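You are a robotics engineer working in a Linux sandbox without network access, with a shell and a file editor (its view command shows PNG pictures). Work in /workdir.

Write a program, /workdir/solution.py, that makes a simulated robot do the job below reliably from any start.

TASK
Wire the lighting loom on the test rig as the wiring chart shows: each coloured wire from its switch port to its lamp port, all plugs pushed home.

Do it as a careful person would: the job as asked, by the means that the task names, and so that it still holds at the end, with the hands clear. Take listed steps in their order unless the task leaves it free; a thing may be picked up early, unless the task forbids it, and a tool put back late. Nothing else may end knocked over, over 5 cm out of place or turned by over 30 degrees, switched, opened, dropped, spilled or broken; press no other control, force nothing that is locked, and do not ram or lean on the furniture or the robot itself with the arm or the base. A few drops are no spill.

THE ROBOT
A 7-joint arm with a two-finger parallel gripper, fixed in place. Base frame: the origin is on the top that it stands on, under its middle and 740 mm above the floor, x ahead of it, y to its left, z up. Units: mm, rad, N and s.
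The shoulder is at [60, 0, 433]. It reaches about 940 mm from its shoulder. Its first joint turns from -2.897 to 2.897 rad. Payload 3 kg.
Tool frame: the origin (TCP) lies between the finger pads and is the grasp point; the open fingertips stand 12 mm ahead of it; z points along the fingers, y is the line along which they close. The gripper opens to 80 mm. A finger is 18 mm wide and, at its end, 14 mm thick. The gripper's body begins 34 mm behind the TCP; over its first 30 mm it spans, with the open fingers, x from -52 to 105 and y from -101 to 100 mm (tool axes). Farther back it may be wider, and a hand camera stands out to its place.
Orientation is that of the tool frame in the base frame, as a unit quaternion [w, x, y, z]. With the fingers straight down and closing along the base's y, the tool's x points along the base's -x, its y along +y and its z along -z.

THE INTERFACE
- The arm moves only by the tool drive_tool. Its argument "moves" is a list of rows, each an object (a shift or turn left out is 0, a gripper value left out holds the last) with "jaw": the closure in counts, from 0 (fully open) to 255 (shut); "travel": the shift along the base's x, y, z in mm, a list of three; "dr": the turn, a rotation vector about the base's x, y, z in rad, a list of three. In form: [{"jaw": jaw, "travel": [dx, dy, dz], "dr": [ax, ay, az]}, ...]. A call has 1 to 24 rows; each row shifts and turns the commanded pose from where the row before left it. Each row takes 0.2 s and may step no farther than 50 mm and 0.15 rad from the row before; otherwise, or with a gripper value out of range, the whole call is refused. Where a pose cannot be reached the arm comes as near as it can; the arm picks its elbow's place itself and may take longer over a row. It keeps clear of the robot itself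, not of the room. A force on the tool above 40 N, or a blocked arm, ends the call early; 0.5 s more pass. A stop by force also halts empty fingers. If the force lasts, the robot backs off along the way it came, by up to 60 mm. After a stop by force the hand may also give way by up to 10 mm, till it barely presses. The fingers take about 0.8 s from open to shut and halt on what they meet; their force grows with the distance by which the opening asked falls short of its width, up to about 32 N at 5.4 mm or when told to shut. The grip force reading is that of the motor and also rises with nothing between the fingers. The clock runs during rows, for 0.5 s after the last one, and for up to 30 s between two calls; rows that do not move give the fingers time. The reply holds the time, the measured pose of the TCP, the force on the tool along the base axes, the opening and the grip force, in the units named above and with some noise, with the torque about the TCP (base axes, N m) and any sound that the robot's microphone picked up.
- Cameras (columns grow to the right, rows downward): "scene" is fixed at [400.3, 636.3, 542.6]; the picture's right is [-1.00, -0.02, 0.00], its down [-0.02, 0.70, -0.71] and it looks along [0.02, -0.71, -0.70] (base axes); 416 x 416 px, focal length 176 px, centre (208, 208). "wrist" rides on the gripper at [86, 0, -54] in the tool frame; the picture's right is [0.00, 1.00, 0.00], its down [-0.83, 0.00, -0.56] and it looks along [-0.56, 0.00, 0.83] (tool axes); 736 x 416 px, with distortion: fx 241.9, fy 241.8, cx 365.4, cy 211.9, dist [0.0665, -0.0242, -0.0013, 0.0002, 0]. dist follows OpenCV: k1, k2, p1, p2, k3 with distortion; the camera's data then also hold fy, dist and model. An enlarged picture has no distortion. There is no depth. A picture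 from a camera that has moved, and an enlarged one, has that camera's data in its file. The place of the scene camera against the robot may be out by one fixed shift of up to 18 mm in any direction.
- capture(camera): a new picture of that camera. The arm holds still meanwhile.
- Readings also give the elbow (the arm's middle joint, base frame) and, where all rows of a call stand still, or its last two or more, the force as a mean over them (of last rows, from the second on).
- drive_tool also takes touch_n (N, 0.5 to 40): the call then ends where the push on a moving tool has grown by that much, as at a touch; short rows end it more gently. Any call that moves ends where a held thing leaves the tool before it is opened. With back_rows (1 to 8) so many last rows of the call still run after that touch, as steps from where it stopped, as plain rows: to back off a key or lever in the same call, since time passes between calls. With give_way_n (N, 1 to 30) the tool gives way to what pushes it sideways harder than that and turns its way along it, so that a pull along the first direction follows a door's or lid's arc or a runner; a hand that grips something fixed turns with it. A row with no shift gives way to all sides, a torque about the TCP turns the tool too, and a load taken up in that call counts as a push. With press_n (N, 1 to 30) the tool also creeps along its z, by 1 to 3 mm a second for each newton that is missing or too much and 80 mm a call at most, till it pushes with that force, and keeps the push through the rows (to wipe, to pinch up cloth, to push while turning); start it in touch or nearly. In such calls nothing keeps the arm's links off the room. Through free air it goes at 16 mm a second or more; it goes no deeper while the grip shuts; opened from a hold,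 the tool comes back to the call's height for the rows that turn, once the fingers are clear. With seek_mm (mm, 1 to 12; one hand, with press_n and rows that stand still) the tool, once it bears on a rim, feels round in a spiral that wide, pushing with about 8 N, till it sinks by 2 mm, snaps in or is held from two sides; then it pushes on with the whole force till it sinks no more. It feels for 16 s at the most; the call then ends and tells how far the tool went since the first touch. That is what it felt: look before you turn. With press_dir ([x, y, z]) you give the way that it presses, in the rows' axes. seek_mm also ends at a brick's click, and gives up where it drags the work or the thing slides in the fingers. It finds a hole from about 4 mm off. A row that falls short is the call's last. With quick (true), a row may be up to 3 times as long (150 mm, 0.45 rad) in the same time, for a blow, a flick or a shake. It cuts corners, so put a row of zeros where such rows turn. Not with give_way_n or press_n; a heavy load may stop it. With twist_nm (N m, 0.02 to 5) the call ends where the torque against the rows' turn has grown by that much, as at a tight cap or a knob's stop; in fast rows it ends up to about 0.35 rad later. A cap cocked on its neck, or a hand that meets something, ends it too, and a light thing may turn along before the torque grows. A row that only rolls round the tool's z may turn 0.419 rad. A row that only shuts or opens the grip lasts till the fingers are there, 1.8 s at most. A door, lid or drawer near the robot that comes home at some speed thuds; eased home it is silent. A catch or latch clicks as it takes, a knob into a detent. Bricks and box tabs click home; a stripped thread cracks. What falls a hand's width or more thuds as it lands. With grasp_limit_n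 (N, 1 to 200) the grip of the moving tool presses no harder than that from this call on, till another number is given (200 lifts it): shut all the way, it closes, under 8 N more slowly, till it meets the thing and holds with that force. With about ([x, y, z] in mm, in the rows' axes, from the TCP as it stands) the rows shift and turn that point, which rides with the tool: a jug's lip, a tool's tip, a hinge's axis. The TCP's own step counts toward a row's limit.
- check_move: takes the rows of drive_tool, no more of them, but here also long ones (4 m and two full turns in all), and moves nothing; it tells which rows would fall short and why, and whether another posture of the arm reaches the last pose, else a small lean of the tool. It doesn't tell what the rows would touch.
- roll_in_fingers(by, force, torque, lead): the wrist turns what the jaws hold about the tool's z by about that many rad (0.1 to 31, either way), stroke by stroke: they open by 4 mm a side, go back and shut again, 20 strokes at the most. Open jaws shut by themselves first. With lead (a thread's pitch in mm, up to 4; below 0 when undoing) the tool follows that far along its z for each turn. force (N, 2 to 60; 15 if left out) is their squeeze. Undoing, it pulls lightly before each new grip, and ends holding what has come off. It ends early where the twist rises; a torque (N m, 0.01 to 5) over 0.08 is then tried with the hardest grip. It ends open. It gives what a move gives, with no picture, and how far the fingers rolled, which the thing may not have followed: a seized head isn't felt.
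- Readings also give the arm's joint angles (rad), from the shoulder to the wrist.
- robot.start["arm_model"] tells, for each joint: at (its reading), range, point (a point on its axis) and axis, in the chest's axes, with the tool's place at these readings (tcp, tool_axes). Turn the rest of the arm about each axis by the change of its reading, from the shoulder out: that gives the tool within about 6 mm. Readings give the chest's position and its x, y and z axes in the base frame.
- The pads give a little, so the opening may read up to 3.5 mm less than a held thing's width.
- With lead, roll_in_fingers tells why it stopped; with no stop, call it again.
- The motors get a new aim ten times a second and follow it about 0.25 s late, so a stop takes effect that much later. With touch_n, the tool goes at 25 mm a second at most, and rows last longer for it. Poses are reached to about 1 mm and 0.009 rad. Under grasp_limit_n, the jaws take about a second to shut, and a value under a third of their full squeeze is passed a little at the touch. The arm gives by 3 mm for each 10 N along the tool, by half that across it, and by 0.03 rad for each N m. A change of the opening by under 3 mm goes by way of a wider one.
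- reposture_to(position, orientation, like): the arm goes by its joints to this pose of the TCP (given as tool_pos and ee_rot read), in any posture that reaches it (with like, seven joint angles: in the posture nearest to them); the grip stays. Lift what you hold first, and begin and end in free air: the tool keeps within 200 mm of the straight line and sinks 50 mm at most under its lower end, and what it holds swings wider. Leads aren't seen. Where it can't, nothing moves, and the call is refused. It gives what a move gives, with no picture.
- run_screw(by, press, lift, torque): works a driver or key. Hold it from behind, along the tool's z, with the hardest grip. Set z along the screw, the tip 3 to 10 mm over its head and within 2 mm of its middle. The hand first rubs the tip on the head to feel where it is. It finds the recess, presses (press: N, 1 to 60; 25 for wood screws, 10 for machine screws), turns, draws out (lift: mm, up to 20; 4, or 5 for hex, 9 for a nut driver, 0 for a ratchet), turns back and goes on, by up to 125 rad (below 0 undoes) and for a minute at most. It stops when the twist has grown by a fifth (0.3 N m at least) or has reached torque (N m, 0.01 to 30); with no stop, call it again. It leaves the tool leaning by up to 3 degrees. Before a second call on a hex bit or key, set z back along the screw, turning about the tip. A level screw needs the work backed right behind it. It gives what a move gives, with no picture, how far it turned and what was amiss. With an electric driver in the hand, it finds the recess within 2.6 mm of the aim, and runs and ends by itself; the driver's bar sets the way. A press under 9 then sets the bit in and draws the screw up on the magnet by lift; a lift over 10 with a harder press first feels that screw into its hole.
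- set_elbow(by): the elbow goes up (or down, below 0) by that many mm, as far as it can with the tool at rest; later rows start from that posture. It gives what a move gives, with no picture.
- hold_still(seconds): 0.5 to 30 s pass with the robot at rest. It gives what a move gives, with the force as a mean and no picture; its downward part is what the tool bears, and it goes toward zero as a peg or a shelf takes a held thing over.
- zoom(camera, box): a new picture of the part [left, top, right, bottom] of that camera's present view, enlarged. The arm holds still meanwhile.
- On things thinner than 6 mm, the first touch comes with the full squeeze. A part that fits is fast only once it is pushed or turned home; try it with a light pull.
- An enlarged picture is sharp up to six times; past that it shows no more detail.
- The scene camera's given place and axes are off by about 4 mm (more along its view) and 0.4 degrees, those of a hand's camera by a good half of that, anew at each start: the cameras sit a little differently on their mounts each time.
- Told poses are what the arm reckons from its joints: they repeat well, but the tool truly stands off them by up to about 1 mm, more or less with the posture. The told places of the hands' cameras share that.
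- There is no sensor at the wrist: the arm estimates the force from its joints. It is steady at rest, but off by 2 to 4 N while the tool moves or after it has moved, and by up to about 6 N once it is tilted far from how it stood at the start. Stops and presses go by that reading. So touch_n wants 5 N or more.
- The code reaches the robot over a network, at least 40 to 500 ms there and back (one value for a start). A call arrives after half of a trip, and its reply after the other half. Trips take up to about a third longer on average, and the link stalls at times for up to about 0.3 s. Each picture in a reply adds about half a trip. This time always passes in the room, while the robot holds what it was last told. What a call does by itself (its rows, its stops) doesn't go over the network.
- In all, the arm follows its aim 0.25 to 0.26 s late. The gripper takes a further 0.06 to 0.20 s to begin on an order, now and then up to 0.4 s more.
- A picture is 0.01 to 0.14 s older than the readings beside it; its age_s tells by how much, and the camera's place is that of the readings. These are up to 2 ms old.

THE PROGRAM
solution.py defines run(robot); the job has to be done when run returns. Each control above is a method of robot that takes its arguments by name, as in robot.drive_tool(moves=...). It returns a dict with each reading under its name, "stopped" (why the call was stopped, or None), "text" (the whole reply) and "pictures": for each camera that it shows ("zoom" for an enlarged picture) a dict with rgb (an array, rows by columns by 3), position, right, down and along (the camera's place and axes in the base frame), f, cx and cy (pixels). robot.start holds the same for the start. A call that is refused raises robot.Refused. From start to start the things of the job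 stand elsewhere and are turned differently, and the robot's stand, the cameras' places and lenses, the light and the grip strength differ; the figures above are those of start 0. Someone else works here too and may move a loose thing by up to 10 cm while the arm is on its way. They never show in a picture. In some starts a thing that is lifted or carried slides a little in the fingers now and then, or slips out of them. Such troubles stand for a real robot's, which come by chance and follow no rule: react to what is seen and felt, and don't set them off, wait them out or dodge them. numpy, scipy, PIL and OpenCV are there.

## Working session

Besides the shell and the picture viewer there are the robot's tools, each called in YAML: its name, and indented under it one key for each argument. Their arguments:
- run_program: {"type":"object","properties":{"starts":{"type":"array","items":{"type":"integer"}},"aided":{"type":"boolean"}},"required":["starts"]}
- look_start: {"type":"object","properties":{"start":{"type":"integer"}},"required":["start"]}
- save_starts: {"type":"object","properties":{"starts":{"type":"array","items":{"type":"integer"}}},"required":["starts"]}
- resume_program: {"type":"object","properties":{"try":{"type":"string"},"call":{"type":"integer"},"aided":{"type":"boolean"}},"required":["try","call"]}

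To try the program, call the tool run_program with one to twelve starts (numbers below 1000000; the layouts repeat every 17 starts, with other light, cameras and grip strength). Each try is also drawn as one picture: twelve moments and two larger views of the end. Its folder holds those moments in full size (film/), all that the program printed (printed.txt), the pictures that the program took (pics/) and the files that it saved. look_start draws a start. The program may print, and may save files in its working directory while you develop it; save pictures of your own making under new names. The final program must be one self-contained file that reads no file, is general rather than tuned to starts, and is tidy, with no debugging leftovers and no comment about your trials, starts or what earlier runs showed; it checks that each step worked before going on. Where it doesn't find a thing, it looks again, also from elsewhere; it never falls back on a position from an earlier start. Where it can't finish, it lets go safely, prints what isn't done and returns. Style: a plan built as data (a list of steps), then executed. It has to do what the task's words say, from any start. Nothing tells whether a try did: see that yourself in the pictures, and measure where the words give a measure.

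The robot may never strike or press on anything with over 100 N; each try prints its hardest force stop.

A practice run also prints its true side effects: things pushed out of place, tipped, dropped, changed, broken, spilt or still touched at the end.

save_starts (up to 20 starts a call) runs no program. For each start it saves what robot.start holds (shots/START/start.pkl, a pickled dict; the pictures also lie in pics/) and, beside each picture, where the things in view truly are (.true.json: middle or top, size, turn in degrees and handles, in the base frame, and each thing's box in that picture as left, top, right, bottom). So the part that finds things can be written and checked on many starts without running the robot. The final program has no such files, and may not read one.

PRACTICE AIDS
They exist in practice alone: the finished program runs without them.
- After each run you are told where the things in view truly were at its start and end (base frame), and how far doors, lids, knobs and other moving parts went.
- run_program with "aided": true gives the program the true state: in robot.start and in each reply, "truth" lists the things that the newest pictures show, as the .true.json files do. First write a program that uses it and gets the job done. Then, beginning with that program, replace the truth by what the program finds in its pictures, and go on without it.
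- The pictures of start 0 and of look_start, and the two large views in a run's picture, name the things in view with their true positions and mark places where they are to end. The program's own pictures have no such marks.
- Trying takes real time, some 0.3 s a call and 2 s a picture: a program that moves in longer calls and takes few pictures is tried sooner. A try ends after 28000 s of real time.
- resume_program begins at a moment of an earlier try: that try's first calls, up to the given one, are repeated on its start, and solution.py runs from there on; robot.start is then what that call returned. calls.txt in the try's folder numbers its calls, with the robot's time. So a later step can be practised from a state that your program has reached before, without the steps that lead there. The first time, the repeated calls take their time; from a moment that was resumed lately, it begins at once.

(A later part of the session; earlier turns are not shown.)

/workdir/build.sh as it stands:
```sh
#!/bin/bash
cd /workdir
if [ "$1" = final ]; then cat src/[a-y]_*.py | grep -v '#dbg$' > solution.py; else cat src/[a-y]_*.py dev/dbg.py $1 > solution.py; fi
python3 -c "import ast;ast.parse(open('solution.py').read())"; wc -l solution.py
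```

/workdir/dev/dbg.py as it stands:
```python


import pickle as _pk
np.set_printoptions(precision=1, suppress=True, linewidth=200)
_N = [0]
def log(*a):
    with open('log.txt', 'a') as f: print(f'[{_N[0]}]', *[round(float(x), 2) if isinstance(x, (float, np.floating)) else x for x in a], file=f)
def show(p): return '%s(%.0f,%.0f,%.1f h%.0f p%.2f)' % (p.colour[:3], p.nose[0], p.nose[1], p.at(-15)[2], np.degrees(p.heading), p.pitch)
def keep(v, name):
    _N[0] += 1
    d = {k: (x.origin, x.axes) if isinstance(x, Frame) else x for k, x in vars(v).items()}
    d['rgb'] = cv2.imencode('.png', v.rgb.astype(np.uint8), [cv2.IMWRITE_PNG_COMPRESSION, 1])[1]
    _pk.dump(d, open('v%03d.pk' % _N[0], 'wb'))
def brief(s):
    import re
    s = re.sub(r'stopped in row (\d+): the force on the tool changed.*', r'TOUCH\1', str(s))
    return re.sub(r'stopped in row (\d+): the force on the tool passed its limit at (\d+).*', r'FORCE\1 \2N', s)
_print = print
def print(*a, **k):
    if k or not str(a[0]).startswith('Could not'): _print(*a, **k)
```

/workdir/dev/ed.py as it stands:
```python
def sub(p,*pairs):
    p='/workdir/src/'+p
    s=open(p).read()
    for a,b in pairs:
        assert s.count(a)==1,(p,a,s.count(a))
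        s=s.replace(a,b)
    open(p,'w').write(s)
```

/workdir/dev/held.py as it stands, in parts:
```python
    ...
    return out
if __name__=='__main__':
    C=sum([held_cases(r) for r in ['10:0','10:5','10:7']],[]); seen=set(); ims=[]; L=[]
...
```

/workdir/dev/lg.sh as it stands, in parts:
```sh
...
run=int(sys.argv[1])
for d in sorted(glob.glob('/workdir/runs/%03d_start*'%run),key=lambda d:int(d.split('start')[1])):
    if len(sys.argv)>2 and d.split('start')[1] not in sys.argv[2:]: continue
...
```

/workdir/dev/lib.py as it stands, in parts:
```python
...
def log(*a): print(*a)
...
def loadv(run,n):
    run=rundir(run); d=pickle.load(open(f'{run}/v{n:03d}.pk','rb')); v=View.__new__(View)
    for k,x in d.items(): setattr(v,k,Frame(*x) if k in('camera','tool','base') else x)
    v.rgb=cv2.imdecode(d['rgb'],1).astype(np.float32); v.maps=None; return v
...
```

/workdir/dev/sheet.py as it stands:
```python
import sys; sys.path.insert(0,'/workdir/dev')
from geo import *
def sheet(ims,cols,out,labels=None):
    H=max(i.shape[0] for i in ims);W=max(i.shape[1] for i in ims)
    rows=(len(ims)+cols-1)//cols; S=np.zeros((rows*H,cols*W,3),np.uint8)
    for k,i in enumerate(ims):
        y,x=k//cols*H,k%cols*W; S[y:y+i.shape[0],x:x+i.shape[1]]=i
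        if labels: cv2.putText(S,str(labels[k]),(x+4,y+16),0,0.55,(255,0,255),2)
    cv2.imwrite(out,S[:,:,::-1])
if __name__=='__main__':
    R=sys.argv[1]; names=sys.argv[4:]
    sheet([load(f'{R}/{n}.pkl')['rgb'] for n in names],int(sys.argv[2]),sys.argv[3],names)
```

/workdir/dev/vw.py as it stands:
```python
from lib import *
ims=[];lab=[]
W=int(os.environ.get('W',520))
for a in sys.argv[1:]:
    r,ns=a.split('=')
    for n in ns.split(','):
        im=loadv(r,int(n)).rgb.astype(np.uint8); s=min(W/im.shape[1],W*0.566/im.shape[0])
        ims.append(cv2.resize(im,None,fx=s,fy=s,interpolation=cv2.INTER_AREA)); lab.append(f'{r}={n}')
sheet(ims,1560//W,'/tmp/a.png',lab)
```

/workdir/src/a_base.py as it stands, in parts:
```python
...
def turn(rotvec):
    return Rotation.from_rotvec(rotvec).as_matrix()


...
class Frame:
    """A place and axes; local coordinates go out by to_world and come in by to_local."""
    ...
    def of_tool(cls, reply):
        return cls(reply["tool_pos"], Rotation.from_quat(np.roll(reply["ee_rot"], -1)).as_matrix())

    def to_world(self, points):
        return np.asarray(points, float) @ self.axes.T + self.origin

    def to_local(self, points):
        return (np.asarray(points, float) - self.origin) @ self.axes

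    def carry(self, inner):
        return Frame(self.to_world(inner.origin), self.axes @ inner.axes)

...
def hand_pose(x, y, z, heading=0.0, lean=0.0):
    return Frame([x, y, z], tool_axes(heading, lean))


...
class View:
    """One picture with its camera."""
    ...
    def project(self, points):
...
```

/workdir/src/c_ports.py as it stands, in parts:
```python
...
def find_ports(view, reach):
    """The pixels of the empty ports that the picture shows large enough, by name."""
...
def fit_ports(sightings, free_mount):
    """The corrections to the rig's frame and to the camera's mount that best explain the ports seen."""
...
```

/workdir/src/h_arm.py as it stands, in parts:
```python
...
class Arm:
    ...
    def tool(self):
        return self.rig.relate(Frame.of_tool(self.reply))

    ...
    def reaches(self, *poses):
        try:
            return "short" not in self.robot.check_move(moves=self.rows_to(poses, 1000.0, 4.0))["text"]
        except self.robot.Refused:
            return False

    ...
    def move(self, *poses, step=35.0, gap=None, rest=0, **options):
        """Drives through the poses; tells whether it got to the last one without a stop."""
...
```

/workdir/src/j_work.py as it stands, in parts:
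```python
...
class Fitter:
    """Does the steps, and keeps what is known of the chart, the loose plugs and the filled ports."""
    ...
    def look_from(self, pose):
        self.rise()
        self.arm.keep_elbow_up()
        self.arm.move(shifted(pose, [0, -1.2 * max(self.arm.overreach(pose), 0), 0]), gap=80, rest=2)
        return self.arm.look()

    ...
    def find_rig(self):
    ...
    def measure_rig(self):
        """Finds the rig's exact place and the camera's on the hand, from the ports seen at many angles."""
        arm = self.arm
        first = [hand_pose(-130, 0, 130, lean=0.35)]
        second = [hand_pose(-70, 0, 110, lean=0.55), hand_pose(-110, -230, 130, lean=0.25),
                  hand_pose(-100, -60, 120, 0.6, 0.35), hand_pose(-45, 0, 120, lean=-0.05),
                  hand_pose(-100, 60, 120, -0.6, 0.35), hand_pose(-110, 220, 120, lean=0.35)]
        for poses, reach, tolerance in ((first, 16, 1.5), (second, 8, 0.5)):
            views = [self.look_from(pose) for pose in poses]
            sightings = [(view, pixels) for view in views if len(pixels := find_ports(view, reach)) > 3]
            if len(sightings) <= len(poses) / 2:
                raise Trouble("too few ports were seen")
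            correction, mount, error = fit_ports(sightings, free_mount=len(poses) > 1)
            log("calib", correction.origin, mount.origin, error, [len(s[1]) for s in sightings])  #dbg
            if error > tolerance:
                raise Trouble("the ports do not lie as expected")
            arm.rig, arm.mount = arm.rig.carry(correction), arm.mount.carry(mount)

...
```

View /tmp/a.png

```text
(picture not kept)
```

```bash
cd /workdir; f() { grep "=====\|inspect\|grip \|RELOC\|TROUB\|FORCE" runs/014_start$1/log.txt | sed 's/  */ /g; s/\[ /[/g; s/ p-*0.0[0-9]//g' | awk -F'[][]' -v a=$2 -v b=$3 '$2>=a && $2<=b' | sed 's/\(=====.*\) [0-9.]* \[.*/\1/; s/refused 0//' | cut -c1-120; }; echo 1; f 1 14 36; f 1 84 97; echo 4; f 4 64 91; echo 2; f 2 76 104; f 2 236 244; echo 7; f 7 14 40
```

```text
1
[14] ===== black SWITCH 1
[17] inspect bla(-118,121,5.1 h1) bla(-123,161,5.3 h5)
[17] grip upright cost 6.1 [-21. 0. 7.7] skew 0.00 lean 0.00 16.0 [0. 0. 0.] 
[18] RELOCATE bla(-126,97,7.6 h0)
[21] inspect bla(-129,96,5.6 h-0) bla(-123,160,5.9 h1)
[21] grip leaning cost 7.9 [-16. -0. 9.8] skew 0.00 lean 0.30 20.0 [8. 0. 0.] 
[23] ===== black HEADLAMP: EARTH
[26] inspect bla(-78,188,4.8 h33)
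[29] inspect bla(-79,188,6.9 h33)
[29] grip upright cost 6.5 [-21. 2. 7.7] skew 0.00 lean 0.00 20.0 [0. 0. 0.] 
[30] RELOCATE bla(-77,220,7.4 h0)
[33] inspect bla(-76,226,4.7 h14)
[33] grip leaning cost 0.3 [-21. 0. 9.8] skew 0.00 lean 0.30 16.0 None 
[35] ===== blue HEADLAMP: HIGH
[85] inspect whi(-16,132,6.9 h-79) whi(-13,197,6.1 h-2)
[88] inspect whi(-15,132,6.4 h-79) whi(-13,197,5.9 h-1)
[88] grip wire cost 9.7 [-79.4 -5.1 6.8] skew 0.00 lean 0.00 12 [0. 16. 0.] 
[89] RELOCATE whi(-55,218,8.1 h0)
[92] inspect whi(-16,132,6.2 h-77) whi(-55,215,6.7 h-4)
[92] grip leaning cost 0.5 [-21. 0. 9.8] skew 0.00 lean 0.30 20.0 [0. 0. 0.] 
[94] ===== white SWITCH 4
[97] inspect whi(-19,133,7.6 h-89)
[97] TROUBLE plug the white wire into SWITCH 4 the plug is out of reach
[97] ===== white SWITCH 4
4
[64] inspect whi(-82,52,6.7 h-12)
[64] grip leaning cost 0.0 [-21. -0. 9.8] skew 0.00 lean 0.30 20.0 None 
[66] ===== green SWITCH 5
[69] inspect gre(-124,-97,6.2 h1) gre(-129,-130,5.6 h-7)
[69] grip leaning cost 0.3 [-21. -0. 9.8] skew 0.00 lean 0.30 16.0 None 
[71] ===== green INDICATOR: LEFT
[74] inspect gre(-125,-131,6.6 h-4)
[74] grip leaning cost 4.3 [-10. 0. 9.8] skew 0.15 lean 0.30 23.6 [8. 12. 0.] 
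[76] ===== red TAIL LAMP: STOP
[79] inspect red(-11,-232,8.0 h94 p0.15) red(-12,-320,5.3 h-24)
[82] inspect red(-10,-233,7.4 h93 p0.12) red(-12,-320,5.3 h-25)
[82] grip wire cost 21.1 [-75.3 -1.4 9.2] skew 0.00 lean 0.35 12 [-12. -16. 0.] 
[83] RELOCATE red(-55,-242,8.5 h0)
[86] inspect red(-7,-229,5.7 h69) red(-52,-253,6.2 h0 p-0.10)
[86] grip leaning cost 2.1 [-21.8 2. 8. ] skew 0.00 lean 0.20 20.0 [12. 8. 0.] 
[88] ===== red SWITCH 6
[91] inspect red(-14,-225,15.7 h85 p0.38)
[91] TROUBLE plug the red wire into SWITCH 6 the plug is out of reach
[91] ===== red SWITCH 6
2
[76] ===== yellow SWITCH 3
[79] inspect yel(-103,-20,7.2 h-49) yel(-92,-6,7.5 h-28)
[79] grip wire cost 26.2 [-91.7 -5.7 9.2] skew 0.00 lean 0.35 12 [-16. 8. 0.] 
[80] TROUBLE plug the yellow wire into SWITCH 3 the hand did not get where it was sent
[80] ===== yellow SWITCH 3
[83] inspect yel(-102,-19,6.7 h-50) yel(-91,-5,6.4 h-30)
[83] grip wire cost 22.2 [-98.1 -7.7 9.2] skew 0.00 lean 0.35 12 [4. 16. 0.] 
[84] RELOCATE yel(-85,44,7.5 h0)
[87] inspect yel(-98,-18,7.1 h-44) yel(-90,-8,6.6 h-40)
[90] inspect yel(-98,-18,6.4 h-45) yel(-90,-8,6.2 h-40)
[90] grip wire cost 22.5 [-62.5 -1.1 9.2] skew 0.00 lean 0.35 12 [16. 20. 0.] 
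[91] RELOCATE yel(-94,57,7.5 h0)
[94] inspect yel(-95,47,8.5 h-13 p-0.17) yel(-80,11,5.2 h-30 p-0.12)
[94] grip leaning cost 3.3 [-22.3 -0. 7.4] skew 0.00 lean 0.13 20.0 [0. 16. 0.] 
[96] ===== yellow TAIL LAMP: TAIL
[99] inspect yel(-81,8,6.4 h-33)
[99] grip upright cost 11.1 [-21. 0. 7.7] skew -0.15 lean 0.00 23.6 [-4. 0. 0.] 
[100] ! FORCE1 74N None [-100. 17.1 15.6] [0.4 -0.7 2.9]
[100] RELOCATE yel(-126,-4,7.5 h0)
[103] inspect
[244] inspect gre(-110,71,6.2 h64 p-0.30)
[244] grip leaning cost 2.1 [-18.2 0. 7.2] skew 0.00 lean 0.00 16.0 None 
[244] ! FORCE8 78N thud [-114.8 58.7 24.4] [1.2 -0.2 -0.6]
[244] TROUBLE plug the green wire into INDICATOR: LEFT the hand did not get where it was sent
7
[14] ===== black SWITCH 1
[17] inspect bla(-160,113,5.0 h-18) bla(-161,67,5.9 h-5)
[17] grip upright cost 5.8 [-21. 0. 7.7] skew 0.00 lean 0.00 20.0 [0. 0. 0.] 
[18] RELOCATE bla(-196,-3,7.4 h0)
[21] inspect bla(-196,-7,5.3 h-17) bla(-160,112,5.6 h-16)
[21] grip leaning cost 1.5 [-21. -0. 9.8] skew 0.00 lean 0.30 20.0 [16. 0. 0.] 
[23] ===== black HEADLAMP: EARTH
[26] inspect bla(-158,113,5.6 h-19)
[26] grip leaning cost 4.4 [-10. 0. 9.8] skew -0.30 lean 0.30 27.2 [4. 0. 0.] 
[28] ===== blue HEADLAMP: HIGH
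[31] inspect blu(-158,197,6.5 h-1) blu(-157,239,6.5 h-1)
[31] grip leaning cost 3.8 [-21.9 1.8 9.8] skew 0.45 lean 0.30 30.8 [-8. -8. 0.] 
[33] ===== blue SWITCH 2
[36] inspect blu(-142,181,5.6 h-25)
[36] grip leaning cost 0.0 [-21. 0. 9.8] skew 0.00 lean 0.30 20.0 None 
[38] ===== orange INDICATOR: RIGHT
```

```bash
cd /workdir/dev && python3 vw.py 14:1=13,26,36 14:4=11,68,73,78 14:7=13,25,30,35 14:2=11,79,99,101,244,243,107
```

```text
(no output)
```

View /tmp/a.png

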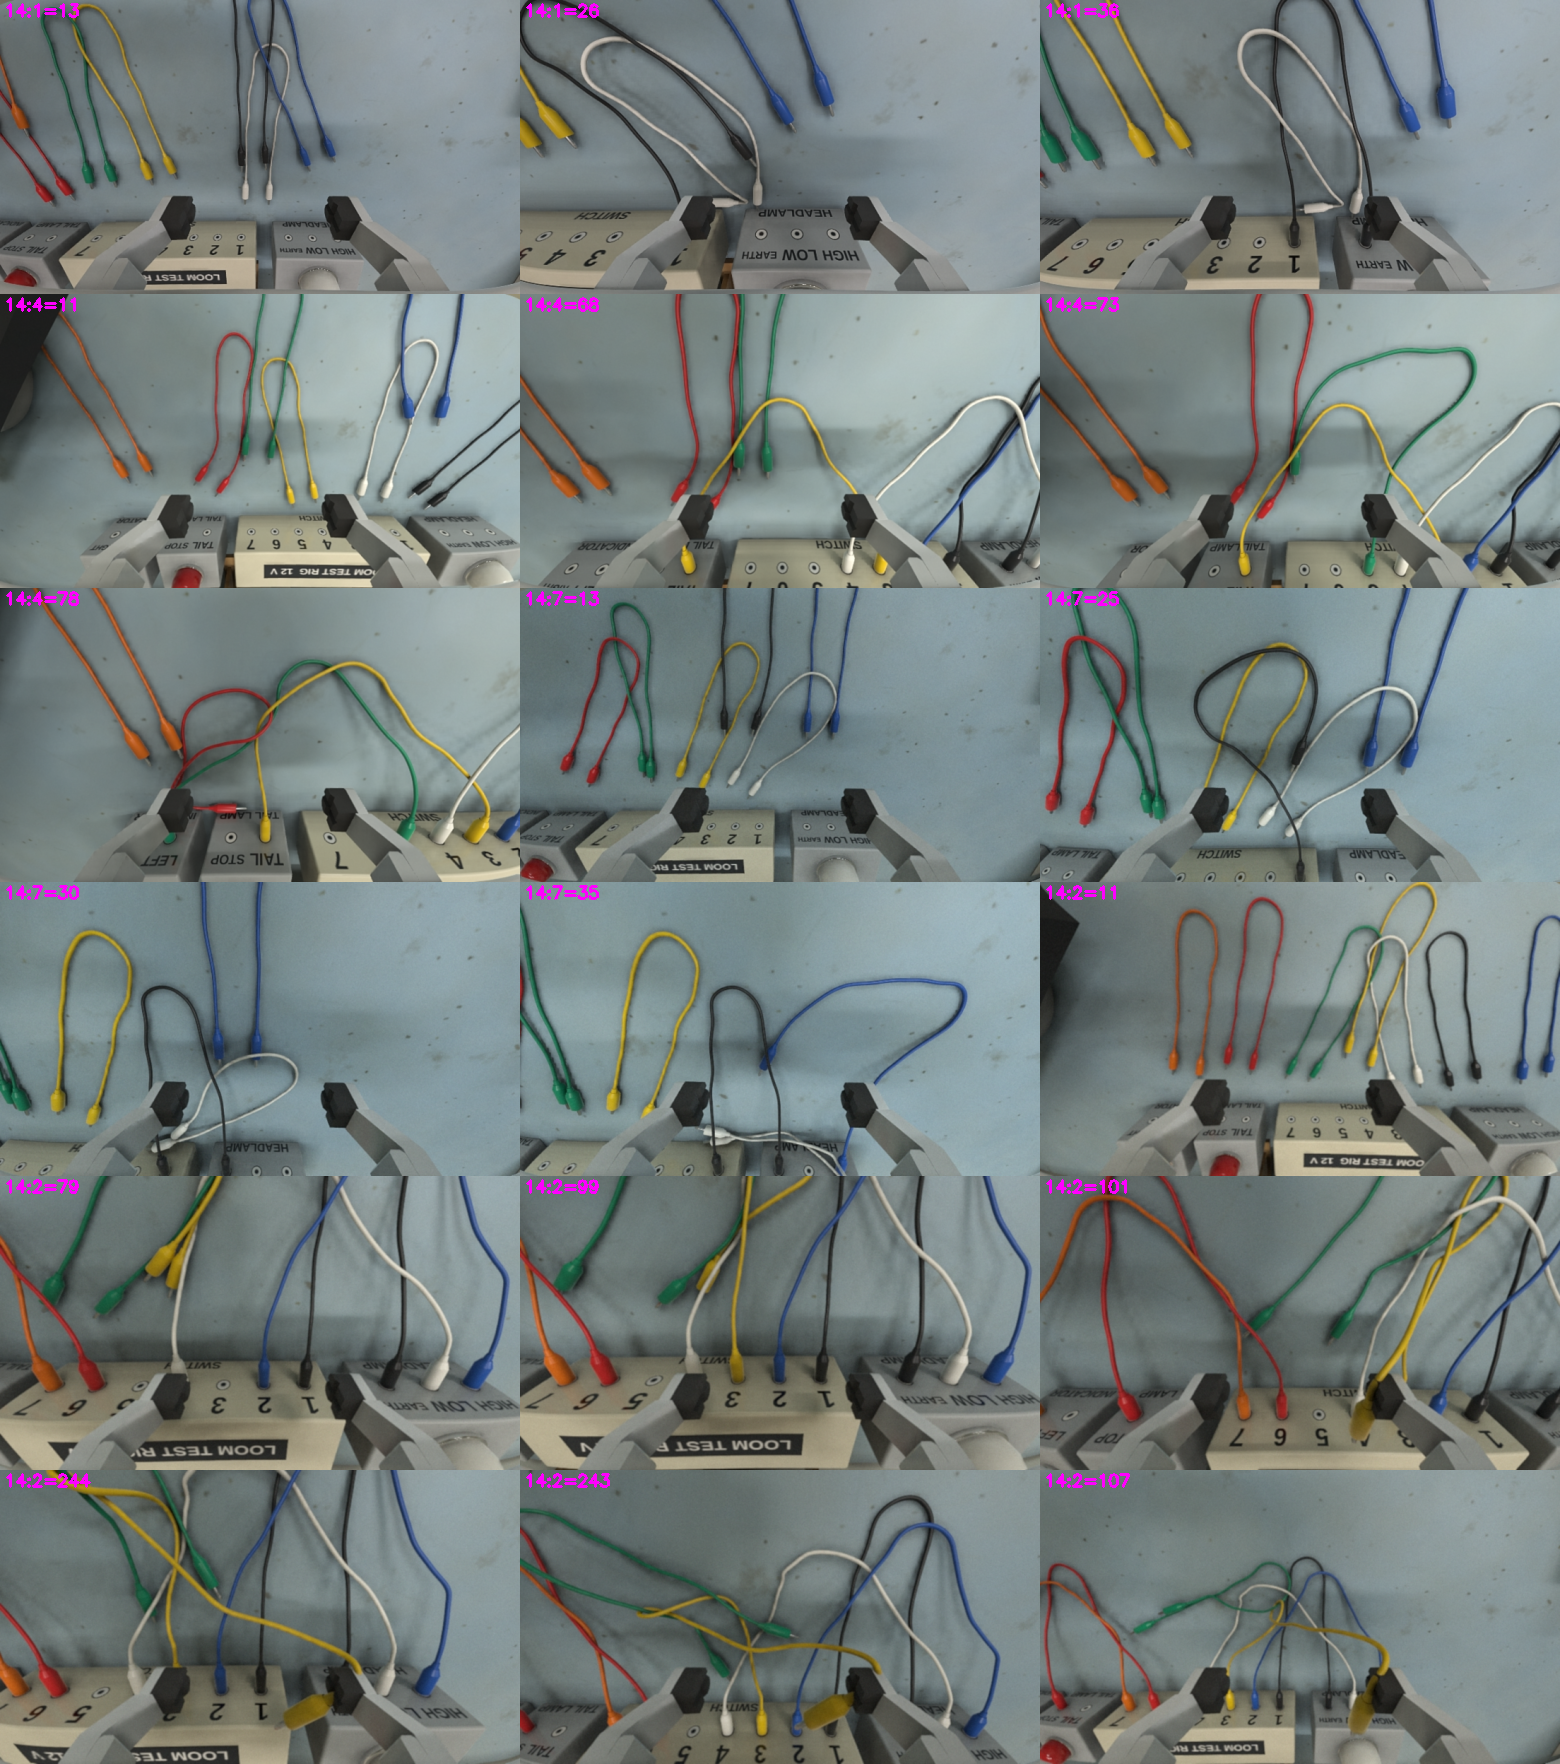

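```bash
cd /workdir/dev && cat > held2.py <<'E'
from lib import *
import re
def cases(run):
    out=[]
    for d in sorted(glob.glob('/workdir/runs/%03d_start*'%run)):
        for l in open(d+'/log.txt'):
            n=int(l[1:l.index(']')])
            nums=lambda s:np.array(re.findall(r'-?\d+\.\d*',s),float)
            if '=====' in l: col=l.split()[2]
            if ' grip ' in l and 'TROUBLE' not in l: g=nums(l)
            if ' shut ' in l: sh=nums(l)
            if '  port ' in l: out.append(dict(d=d,n=n,col=col,along=g[1],up=g[3]+sh[3],skew=g[4],lean=g[5],res=None))
            if ' pushed ' in l and out and out[-1]['res'] is None: out[-1]['res']=('snap' in l,nums(l)[0])
    return out
if __name__=='__main__':
    C=cases(14); print(len(C))
    sel=[c for c in C if c['col'] in('black','white')][:18]+[c for c in C if c['res'] and (abs(c['res'][1])>2 or not c['res'][0])]
    ims=[];lab=[]
    for c in sel[:32]:
        im=loadv(c['d'],c['n']).rgb.astype(np.uint8); h,w=im.shape[:2]
        ims.append(cv2.resize(im[:,w//2-w//6:w//2+w//6],(190,300),interpolation=cv2.INTER_AREA)); lab.append('%s %d %d %s'%(c['d'].split('start')[1],c['n'],c['along'],c['res'][1]))
    print(h,w); sheet(ims,8,'/tmp/a.png',lab)
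E
python3 held2.py
```

```text
93
416 736
```

View /tmp/a.png

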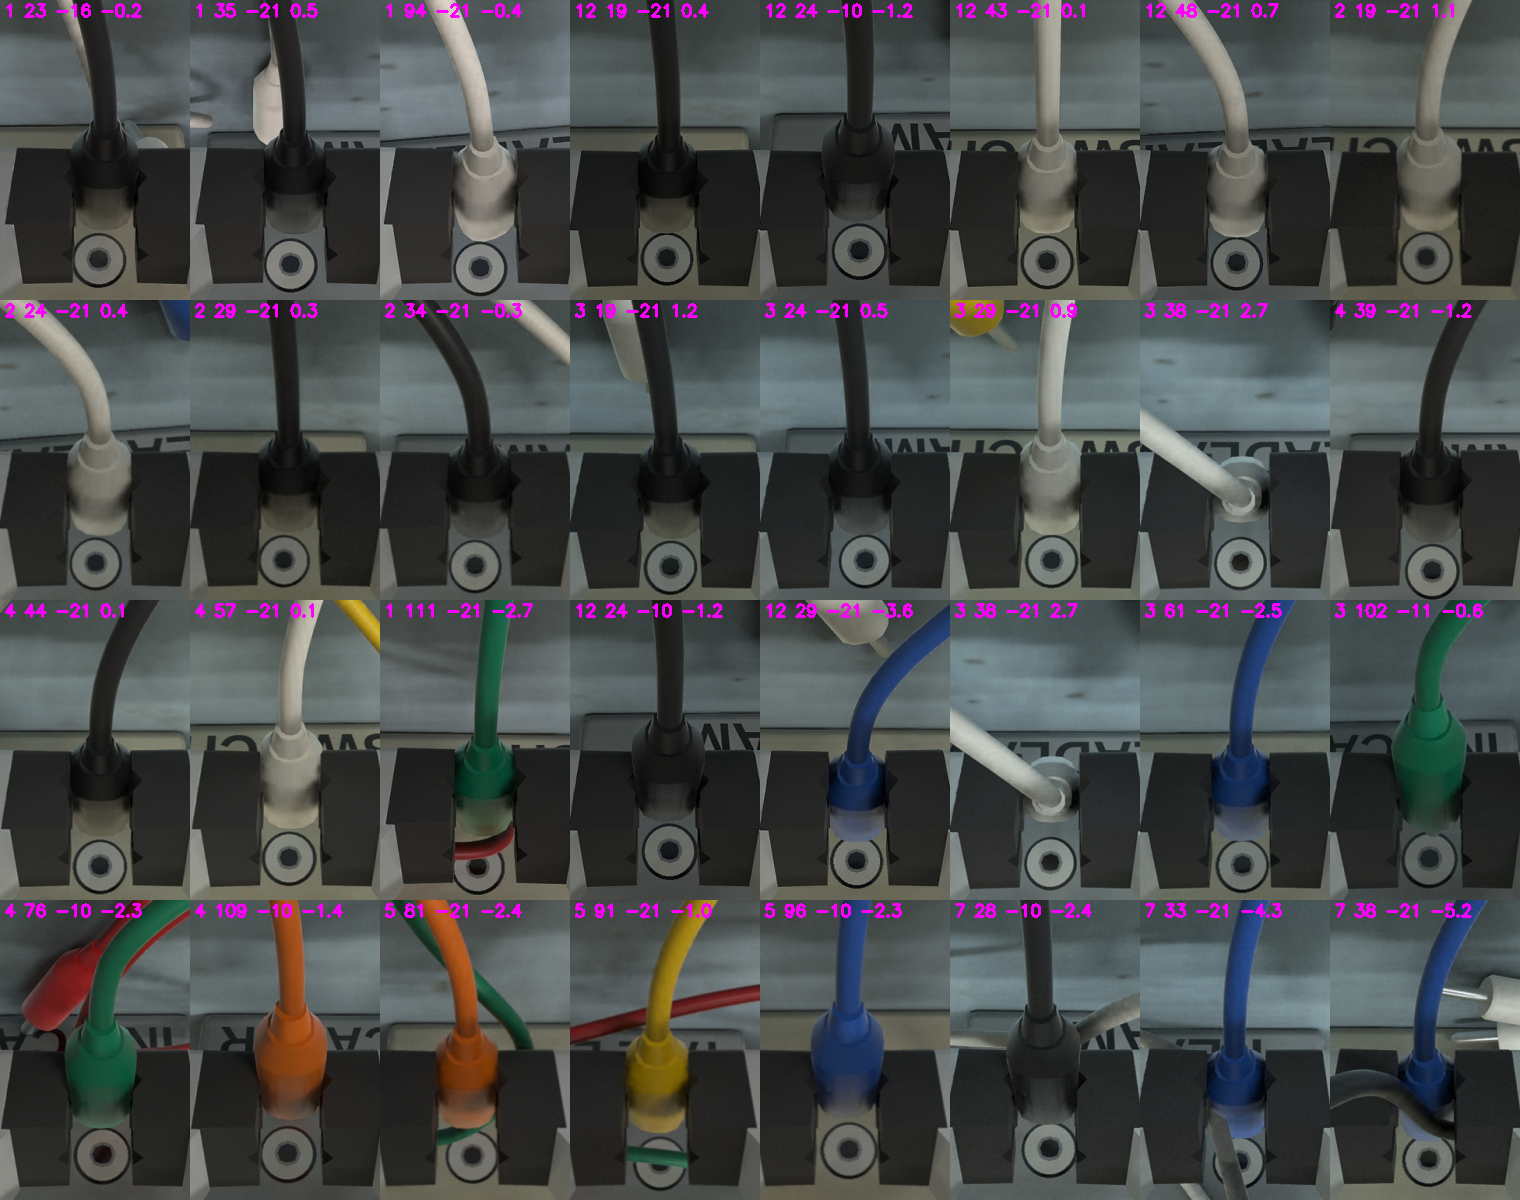

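```bash
cd /workdir && python3 - <<'E'
import sys; sys.path.insert(0,'dev')
from ed import sub
sub('j_work.py',("((first, 16, 1.5), (second, 8, 0.5))","((first, 18, 7.0), (second, 10, 0.5))"))
E
cat > dev/x2.py <<'E'

def run(robot):
    f = Fitter(robot); a = f.arm
    f.find_rig()
    v = f.look_from(hand_pose(-130, 0, 130, lean=0.35)); a.rig = a.rig.carry(fit_ports([(v, find_ports(v, 18))], False)[0])
    def rep(pose, q5):
        w = a.rig.carry(pose); b = np.arctan2(w.origin[1], w.origin[0]-60)
        try:
            a.reply = robot.reposture_to(position=w.origin.tolist(), orientation=np.roll(Rotation.from_matrix(w.axes).as_quat(), 1).tolist(), like=[b, .5, 0, 2.4, q5, .3 - q5*.15, .8-q5])
        except robot.Refused as e: log('refused', e)
        a.order = Frame.of_tool(a.reply)
        log('REP', np.array(a.reply['joint angles']))
    def mv(p, roll=0):
        pose = hand_pose(*p); pose.axes = turn([roll,0,0]) @ pose.axes
        ok = a.reaches(pose); t = a.reply['t']
        if ok: a.move(pose, step=18, rest=2)
        log(p, roll, ok, a.reply['t']-t, np.linalg.norm(a.tool.origin-pose.origin), np.array(a.reply['joint angles']), round(a.rig.to_local(a.reply['elbow'])[0]))
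    for q5 in (0, 2.6):
        a.move(hand_pose(-170,-120,170), rest=2)
        rep(hand_pose(-170,-150,150), q5)
        if q5 == 0:
            for h in (0, 1.2):
                a.move(hand_pose(-200,100,330,h), rest=2)
                sc = View(robot.start['pictures']['scene']); c = sc.project(a.rig.to_world(a.tool.origin+[0,0,50]))
                z = robot.zoom(camera='scene', box=[int(c[0]-55),int(c[1]-55),int(c[0]+55),int(c[1]+55)])
                cv2.imwrite('hand%d.png'%h, z['pictures']['zoom']['rgb'][...,::-1])
            rep(hand_pose(-170,-150,150), q5)
        mv((-100,-100,80,0,.3)); mv((-63,-305,95,0,-.3)); mv((-63,-305,80,0,.3)); mv((-63,-305,50,0,.3)); mv((-25,-305,50,0,.3)); mv((-63,-345,50,0,.3)); mv((-63,-345,80,0,.3)); mv((-63,-345,95,0,-.3)); mv((-110,-345,80,-.3,.3)); mv((-110,-345,32,-.3,.3)); mv((-110,-345,80,-.3,0)); mv((-150,-295,80,-.3,.3)); mv((-150,-295,32,-.3,.3));mv((-150,-295,80,-.3,0)); mv((-63,-120,80,0,.3)); mv((-63,-40,80,0,.3)); mv((-63,40,80,0,.3))
E
./build.sh dev/x2.py
```

```text
1342 solution.py
```

run_program:
  starts: [5,12]
  aided: true

```text
start 5: the program ran to its end; ended at 80 s after 72 calls; force stops 0; side effects: none; picture: runs/015_start5/film.png
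truly, at the start (base frame, mm): blue wire middle [814.0, 27.0, 2.0]; black wire middle [749.0, 86.0, 3.0]; black bullet plug middle [746.0, -55.0, 6.0], turned 173.0 degrees; black bullet plug middle [720.0, -36.0, 6.0], turned 180.0 degrees; white wire middle [682.0, 8.0, 2.0]; white bullet plug middle [674.0, -123.0, 6.0], turned 173.0 degrees; white bullet plug middle [631.0, -119.0, 6.0], turned 166.0 degrees; yellow wire middle [547.0, 66.0, 2.0]; yellow bullet plug middle [580.0, -67.0, 6.0], turned -167.0 degrees; yellow bullet plug middle [538.0, -65.0, 6.0], turned -177.0 degrees; green wire middle [454.0, 0.0, 3.0]; green bullet plug middle [481.0, -129.0, 6.0], turned -170.0 degrees; green bullet plug middle [439.0, -136.0, 6.0], turned -170.0 degrees; red wire middle [476.0, 112.0, 2.0]; red bullet plug middle [490.0, -13.0, 6.0], turned 177.0 degrees; red bullet plug middle [461.0, -27.0, 6.0], turned -179.0 degrees
truly, at the end (base frame, mm): blue wire middle [814.0, 27.0, 2.0]; black wire middle [749.0, 86.0, 3.0]; white wire middle [682.0, 8.0, 2.0]; white bullet plug middle [674.0, -123.0, 6.0], turned 173.0 degrees; white bullet plug middle [631.0, -119.0, 6.0], turned 166.0 degrees; yellow wire middle [547.0, 66.0, 2.0]; yellow bullet plug middle [580.0, -67.0, 6.0], turned -167.0 degrees; yellow bullet plug middle [538.0, -65.0, 6.0], turned -177.0 degrees; green wire middle [454.0, 0.0, 3.0]; green bullet plug middle [481.0, -129.0, 6.0], turned -170.0 degrees; green bullet plug middle [439.0, -136.0, 6.0], turned -170.0 degrees; red wire middle [476.0, 112.0, 2.0]; red bullet plug middle [490.0, -13.0, 6.0], turned 177.0 degrees; red bullet plug middle [461.0, -27.0, 6.0], turned -179.0 degrees; orange wire middle [332.0, 89.0, 2.0]; wiring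 chart middle [550.0, -331.0, 188.0], turned 180.0 degrees

start 12: the program ran to its end; ended at 93 s after 78 calls; force stops 0; side effects: none; picture: runs/015_start12/film.png
truly, at the start (base frame, mm): blue wire middle [761.0, -54.0, 3.0]; blue bullet plug middle [845.0, -158.0, 6.0], turned -151.0 degrees; blue bullet plug middle [809.0, -182.0, 6.0], turned -151.0 degrees; black wire middle [718.0, 36.0, 2.0]; black bullet plug middle [733.0, -96.0, 6.0], turned 174.0 degrees; black bullet plug middle [690.0, -97.0, 6.0], turned 178.0 degrees; white wire middle [582.0, -34.0, 3.0]; white bullet plug middle [653.0, -150.0, 6.0], turned -156.0 degrees; white bullet plug middle [617.0, -162.0, 6.0], turned -161.0 degrees; yellow wire middle [537.0, -1.0, 3.0]; yellow bullet plug middle [544.0, -132.0, 6.0], turned -179.0 degrees; yellow bullet plug middle [519.0, -135.0, 6.0], turned 178.0 degrees; green wire middle [476.0, 10.0, 2.0]; green bullet plug middle [473.0, -125.0, 6.0], turned 170.0 degrees; green bullet plug middle [432.0, -117.0, 6.0], turned 170.0 degrees; red wire middle [395.0, -48.0, 2.0]
truly, at the end (base frame, mm): blue wire middle [761.0, -54.0, 3.0]; blue bullet plug middle [845.0, -158.0, 6.0], turned -151.0 degrees; blue bullet plug middle [809.0, -182.0, 6.0], turned -151.0 degrees; black wire middle [718.0, 36.0, 2.0]; black bullet plug middle [733.0, -96.0, 6.0], turned 174.0 degrees; black bullet plug middle [690.0, -97.0, 6.0], turned 178.0 degrees; white wire middle [582.0, -34.0, 3.0]; white bullet plug middle [653.0, -150.0, 6.0], turned -156.0 degrees; white bullet plug middle [617.0, -162.0, 6.0], turned -161.0 degrees; yellow wire middle [537.0, -1.0, 3.0]; yellow bullet plug middle [544.0, -132.0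, 6.0], turned -179.0 degrees; yellow bullet plug middle [519.0, -135.0, 6.0], turned 178.0 degrees; green wire middle [476.0, 10.0, 2.0]; green bullet plug middle [473.0, -125.0, 6.0], turned 170.0 degrees; green bullet plug middle [432.0, -117.0, 6.0], turned 170.0 degrees; red wire middle [395.0, -48.0, 2.0]
```

```bash
cd /workdir && for s in 5 12; do sed 's/  */ /g; s/^\[2\] //' runs/015_start$s/log.txt | cut -c1-160; done; python3 -c "
import cv2,numpy as np
cv2.imwrite('/tmp/a.png',np.hstack([cv2.resize(cv2.imread(f'runs/015_start{s}/hand{h}.png'),(380,380)) for s in (5,12) for h in (0,1)]))"
```

```text
[1] rig 0.96
REP [ 0.4 0.2 -0.3 2.8 0.4 0.2 1.3]
REP [ 0.4 0.2 -0.3 2.8 0.4 0.2 1.3]
(-100, -100, 80, 0, 0.3) 0 True 2.4 0.26 [ 0.6 0.7 -0.5 2.6 0.3 0. 1.4] -278
(-63, -305, 95, 0, -0.3) 0 True 3.4 0.84 [-1.3 0.4 0.5 3. -0.2 -0. 1. ] 4
(-63, -305, 80, 0, 0.3) 0 True 4.6 0.93 [ 0.7 0.7 -0.5 2.7 2.7 0.1 -0.9] -298
(-63, -305, 50, 0, 0.3) 0 True 1.4 0.95 [ 0.7 0.8 -0.5 2.7 2.6 0.2 -0.7] -329
(-25, -305, 50, 0, 0.3) 0 True 1.6 0.78 [ 0.7 0.9 -0.6 2.6 2.5 0.3 -0.7] -327
(-63, -345, 50, 0, 0.3) 0 False 0.0 55.74 [ 0.7 0.9 -0.6 2.6 2.5 0.3 -0.7] -327
(-63, -345, 80, 0, 0.3) 0 False 0.0 63.49 [ 0.7 0.9 -0.6 2.6 2.5 0.3 -0.7] -327
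(-63, -345, 95, 0, -0.3) 0 True 2.3 0.36 [ 0.3 0.4 -0.6 2.9 1.6 0.5 -0.4] -180
(-110, -345, 80, -0.3, 0.3) 0 False 0.0 49.18 [ 0.3 0.4 -0.6 2.9 1.6 0.5 -0.4] -180
(-110, -345, 32, -0.3, 0.3) 0 False 0.0 78.62 [ 0.3 0.4 -0.6 2.9 1.6 0.5 -0.4] -180
(-110, -345, 80, -0.3, 0) 0 False 0.0 49.18 [ 0.3 0.4 -0.6 2.9 1.6 0.5 -0.4] -180
(-150, -295, 80, -0.3, 0.3) 0 True 2.3 0.71 [ 0.7 0.6 -0.2 2.6 2.4 -0.1 -0.1] -319
(-150, -295, 32, -0.3, 0.3) 0 True 1.6 0.97 [ 0.7 0.8 -0.3 2.5 2.4 -0. -0. ] -352
(-150, -295, 80, -0.3, 0) 0 True 1.6 1.27 [ 0.5 0.5 -0.3 2.8 2.3 0.2 -0.1] -266
(-63, -120, 80, 0, 0.3) 0 True 3.2 0.65 [ 0.6 0.7 -0.5 2.5 1. 0.1 0.7] -299
(-63, -40, 80, 0, 0.3) 0 True 2.2 0.42 [ 0.7 0.9 -0.7 2.3 0.9 0.3 0.9] -324
(-63, 40, 80, 0, 0.3) 0 True 2.0 0.73 [ 0.7 1. -0.7 2.1 0.8 0.4 1. ] -324
REP [-0.3 0.5 0.4 2.3 2.7 -0.4 -1.1]
(-100, -100, 80, 0, 0.3) 0 True 2.4 0.44 [ 0.1 0.8 0. 2.1 2.4 -0.5 -0.7] -198
(-63, -305, 95, 0, -0.3) 0 True 3.4 0.88 [-1.3 0.7 0.7 2.6 2.4 -0.3 -1.5] 51
(-63, -305, 80, 0, 0.3) 0 True 2.2 0.68 [ 0.5 0.7 -0.5 2.6 2.9 0.1 -1.2] -267
(-63, -305, 50, 0, 0.3) 0 True 1.4 0.8 [ 0.6 0.8 -0.5 2.6 2.8 0.1 -1. ] -300
(-25, -305, 50, 0, 0.3) 0 True 1.6 0.63 [ 0.6 0.9 -0.6 2.6 2.6 0.2 -0.8] -305
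(-63, -345, 50, 0, 0.3) 0 False 0.0 54.97 [ 0.6 0.9 -0.6 2.6 2.6 0.2 -0.8] -305
(-63, -345, 80, 0, 0.3) 0 False 0.0 62.57 [ 0.6 0.9 -0.6 2.6 2.6 0.2 -0.8] -305
(-63, -345, 95, 0, -0.3) 0 True 2.1 0.71 [ 0.1 0.4 -0.5 2.9 1.6 0.5 -0.4] -158
(-110, -345, 80, -0.3, 0.3) 0 False 0.0 50.04 [ 0.1 0.4 -0.5 2.9 1.6 0.5 -0.4] -158
(-110, -345, 32, -0.3, 0.3) 0 False 0.0 79.16 [ 0.1 0.4 -0.5 2.9 1.6 0.5 -0.4] -158
(-110, -345, 80, -0.3, 0) 0 False 0.0 50.04 [ 0.1 0.4 -0.5 2.9 1.6 0.5 -0.4] -158
(-150, -295, 80, -0.3, 0.3) 0 True 2.6 0.72 [ 0.6 0.6 -0.2 2.6 2.5 -0.1 -0.2] -311
(-150, -295, 32, -0.3, 0.3) 0 True 1.6 0.58 [ 0.7 0.8 -0.3 2.5 2.5 -0. -0.2] -346
(-150, -295, 80, -0.3, 0) 0 True 1.6 0.54 [ 0.5 0.5 -0.3 2.8 2.3 0.2 -0.2] -262
(-63, -120, 80, 0, 0.3) 0 True 3.2 0.67 [-0.2 0.8 0.2 2.2 2. -0.5 -0.5] -147
(-63, -40, 80, 0, 0.3) 0 True 2.2 1.16 [-0. 0.9 0. 1.8 2.5 -0.6 -1. ] -167
(-63, 40, 80, 0, 0.3) 0 False 0.0 79.6 [-0. 0.9 0. 1.8 2.5 -0.6 -1. ] -167
[1] rig 0.95
REP [ 0.2 0.2 -0.3 2.8 0.4 0.2 1.1]
REP [ 0.2 0.2 -0.3 2.8 0.4 0.2 1.1]
(-100, -100, 80, 0, 0.3) 0 True 2.5 0.61 [ 0.4 0.7 -0.5 2.5 0.3 0. 1.3] -296
(-63, -305, 95, 0, -0.3) 0 True 3.4 1.21 [-1.4 0.4 0.5 2.9 -0. 0.1 0.7] -51
(-63, -305, 80, 0, 0.3) 0 True 2.4 0.62 [ 0.1 0.7 -0.4 3. 0. -0.6 1.3] -211
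(-63, -305, 50, 0, 0.3) 0 False 0.0 29.81 [ 0.1 0.7 -0.4 3. 0. -0.6 1.3] -211
(-25, -305, 50, 0, 0.3) 0 False 0.0 48.05 [ 0.1 0.7 -0.4 3. 0. -0.6 1.3] -211
(-63, -345, 50, 0, 0.3) 0 False 0.0 50.28 [ 0.1 0.7 -0.4 3. 0. -0.6 1.3] -211
(-63, -345, 80, 0, 0.3) 0 False 0.0 40.5 [ 0.1 0.7 -0.4 3. 0. -0.6 1.3] -211
(-63, -345, 95, 0, -0.3) 0 True 2.7 0.83 [-1.7 0.4 0.5 2.9 -0.8 0.1 1.2] -24
(-110, -345, 80, -0.3, 0.3) 0 True 4.8 0.88 [ 0.5 0.7 -0.5 2.7 2.8 0.1 -0.9] -312
(-110, -345, 32, -0.3, 0.3) 0 False 0.0 48.31 [ 0.5 0.7 -0.5 2.7 2.8 0.1 -0.9] -312
(-110, -345, 80, -0.3, 0) 0 True 1.8 0.43 [ 0.1 0.5 -0.3 2.8 2.3 0.2 -0.7] -221
(-150, -295, 80, -0.3, 0.3) 0 True 1.9 0.43 [ 0.6 0.7 -0.4 2.6 2.6 -0.1 -0.5] -335
(-150, -295, 32, -0.3, 0.3) 0 True 1.7 0.4 [ 0.6 0.8 -0.3 2.5 2.5 0. -0.3] -373
(-150, -295, 80, -0.3, 0) 0 True 1.7 0.65 [ 0.3 0.5 -0.3 2.8 2.2 0.2 -0.3] -276
(-63, -120, 80, 0, 0.3) 0 True 3.2 0.81 [ 0.5 0.8 -0.5 2.5 1.1 0.1 0.6] -321
(-63, -40, 80, 0, 0.3) 0 True 2.1 0.43 [ 0.6 0.9 -0.7 2.3 0.9 0.3 0.8] -348
(-63, 40, 80, 0, 0.3) 0 True 2.1 0.56 [ 0.6 1. -0.7 2. 0.8 0.4 0.9] -350
REP [-0.4 0.5 0.3 2.2 2.8 -0.4 -1.3]
(-100, -100, 80, 0, 0.3) 0 True 2.4 0.33 [-0. 0.8 -0. 2. 2.4 -0.4 -0.9] -221
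(-63, -305, 95, 0, -0.3) 0 True 3.5 0.58 [-1.4 0.7 0.7 2.4 2.5 -0.4 -1.7] 22
(-63, -305, 80, 0, 0.3) 0 True 2.2 0.58 [ 0.3 0.7 -0.6 2.6 2.8 0.1 -1.4] -269
(-63, -305, 50, 0, 0.3) 0 True 1.5 0.65 [ 0.4 0.8 -0.5 2.6 2.8 0.2 -1.2] -291
(-25, -305, 50, 0, 0.3) 0 True 1.7 0.31 [ 0.4 0.8 -0.6 2.6 2.6 0.2 -1. ] -295
(-63, -345, 50, 0, 0.3) 0 False 0.0 54.9 [ 0.4 0.8 -0.6 2.6 2.6 0.2 -1. ] -295
(-63, -345, 80, 0, 0.3) 0 True 1.9 0.5 [ 0.6 0.7 -0.6 2.8 2.7 0.2 -1.1] -321
(-63, -345, 95, 0, -0.3) 0 True 2.1 0.82 [-0.1 0.4 -0.5 2.9 1.3 0.4 -0.3] -170
(-110, -345, 80, -0.3, 0.3) 0 True 2.3 0.86 [ 0.6 0.7 -0.5 2.7 2.7 0.1 -0.7] -334
(-110, -345, 32, -0.3, 0.3) 0 False 0.0 47.51 [ 0.6 0.7 -0.5 2.7 2.7 0.1 -0.7] -334
(-110, -345, 80, -0.3, 0) 0 True 1.7 0.76 [ 0.2 0.5 -0.4 2.8 2.3 0.2 -0.6] -235
(-150, -295, 80, -0.3, 0.3) 0 True 1.9 0.95 [ 0.6 0.7 -0.3 2.6 2.5 -0.1 -0.4] -341
(-150, -295, 32, -0.3, 0.3) 0 True 1.7 0.85 [ 0.6 0.8 -0.4 2.6 2.5 0. -0.2] -376
(-150, -295, 80, -0.3, 0) 0 True 1.7 0.58 [ 0.3 0.5 -0.3 2.8 2.2 0.2 -0.3] -276
(-63, -120, 80, 0, 0.3) 0 True 3.2 0.57 [ 0.5 0.7 -0.5 2.5 1.1 0.1 0.6] -320
(-63, -40, 80, 0, 0.3) 0 True 2.2 0.31 [ 0.6 0.9 -0.7 2.3 0.9 0.3 0.8] -347
(-63, 40, 80, 0, 0.3) 0 True 2.1 0.9 [ 0.6 1. -0.7 2. 0.8 0.4 0.9] -346
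```

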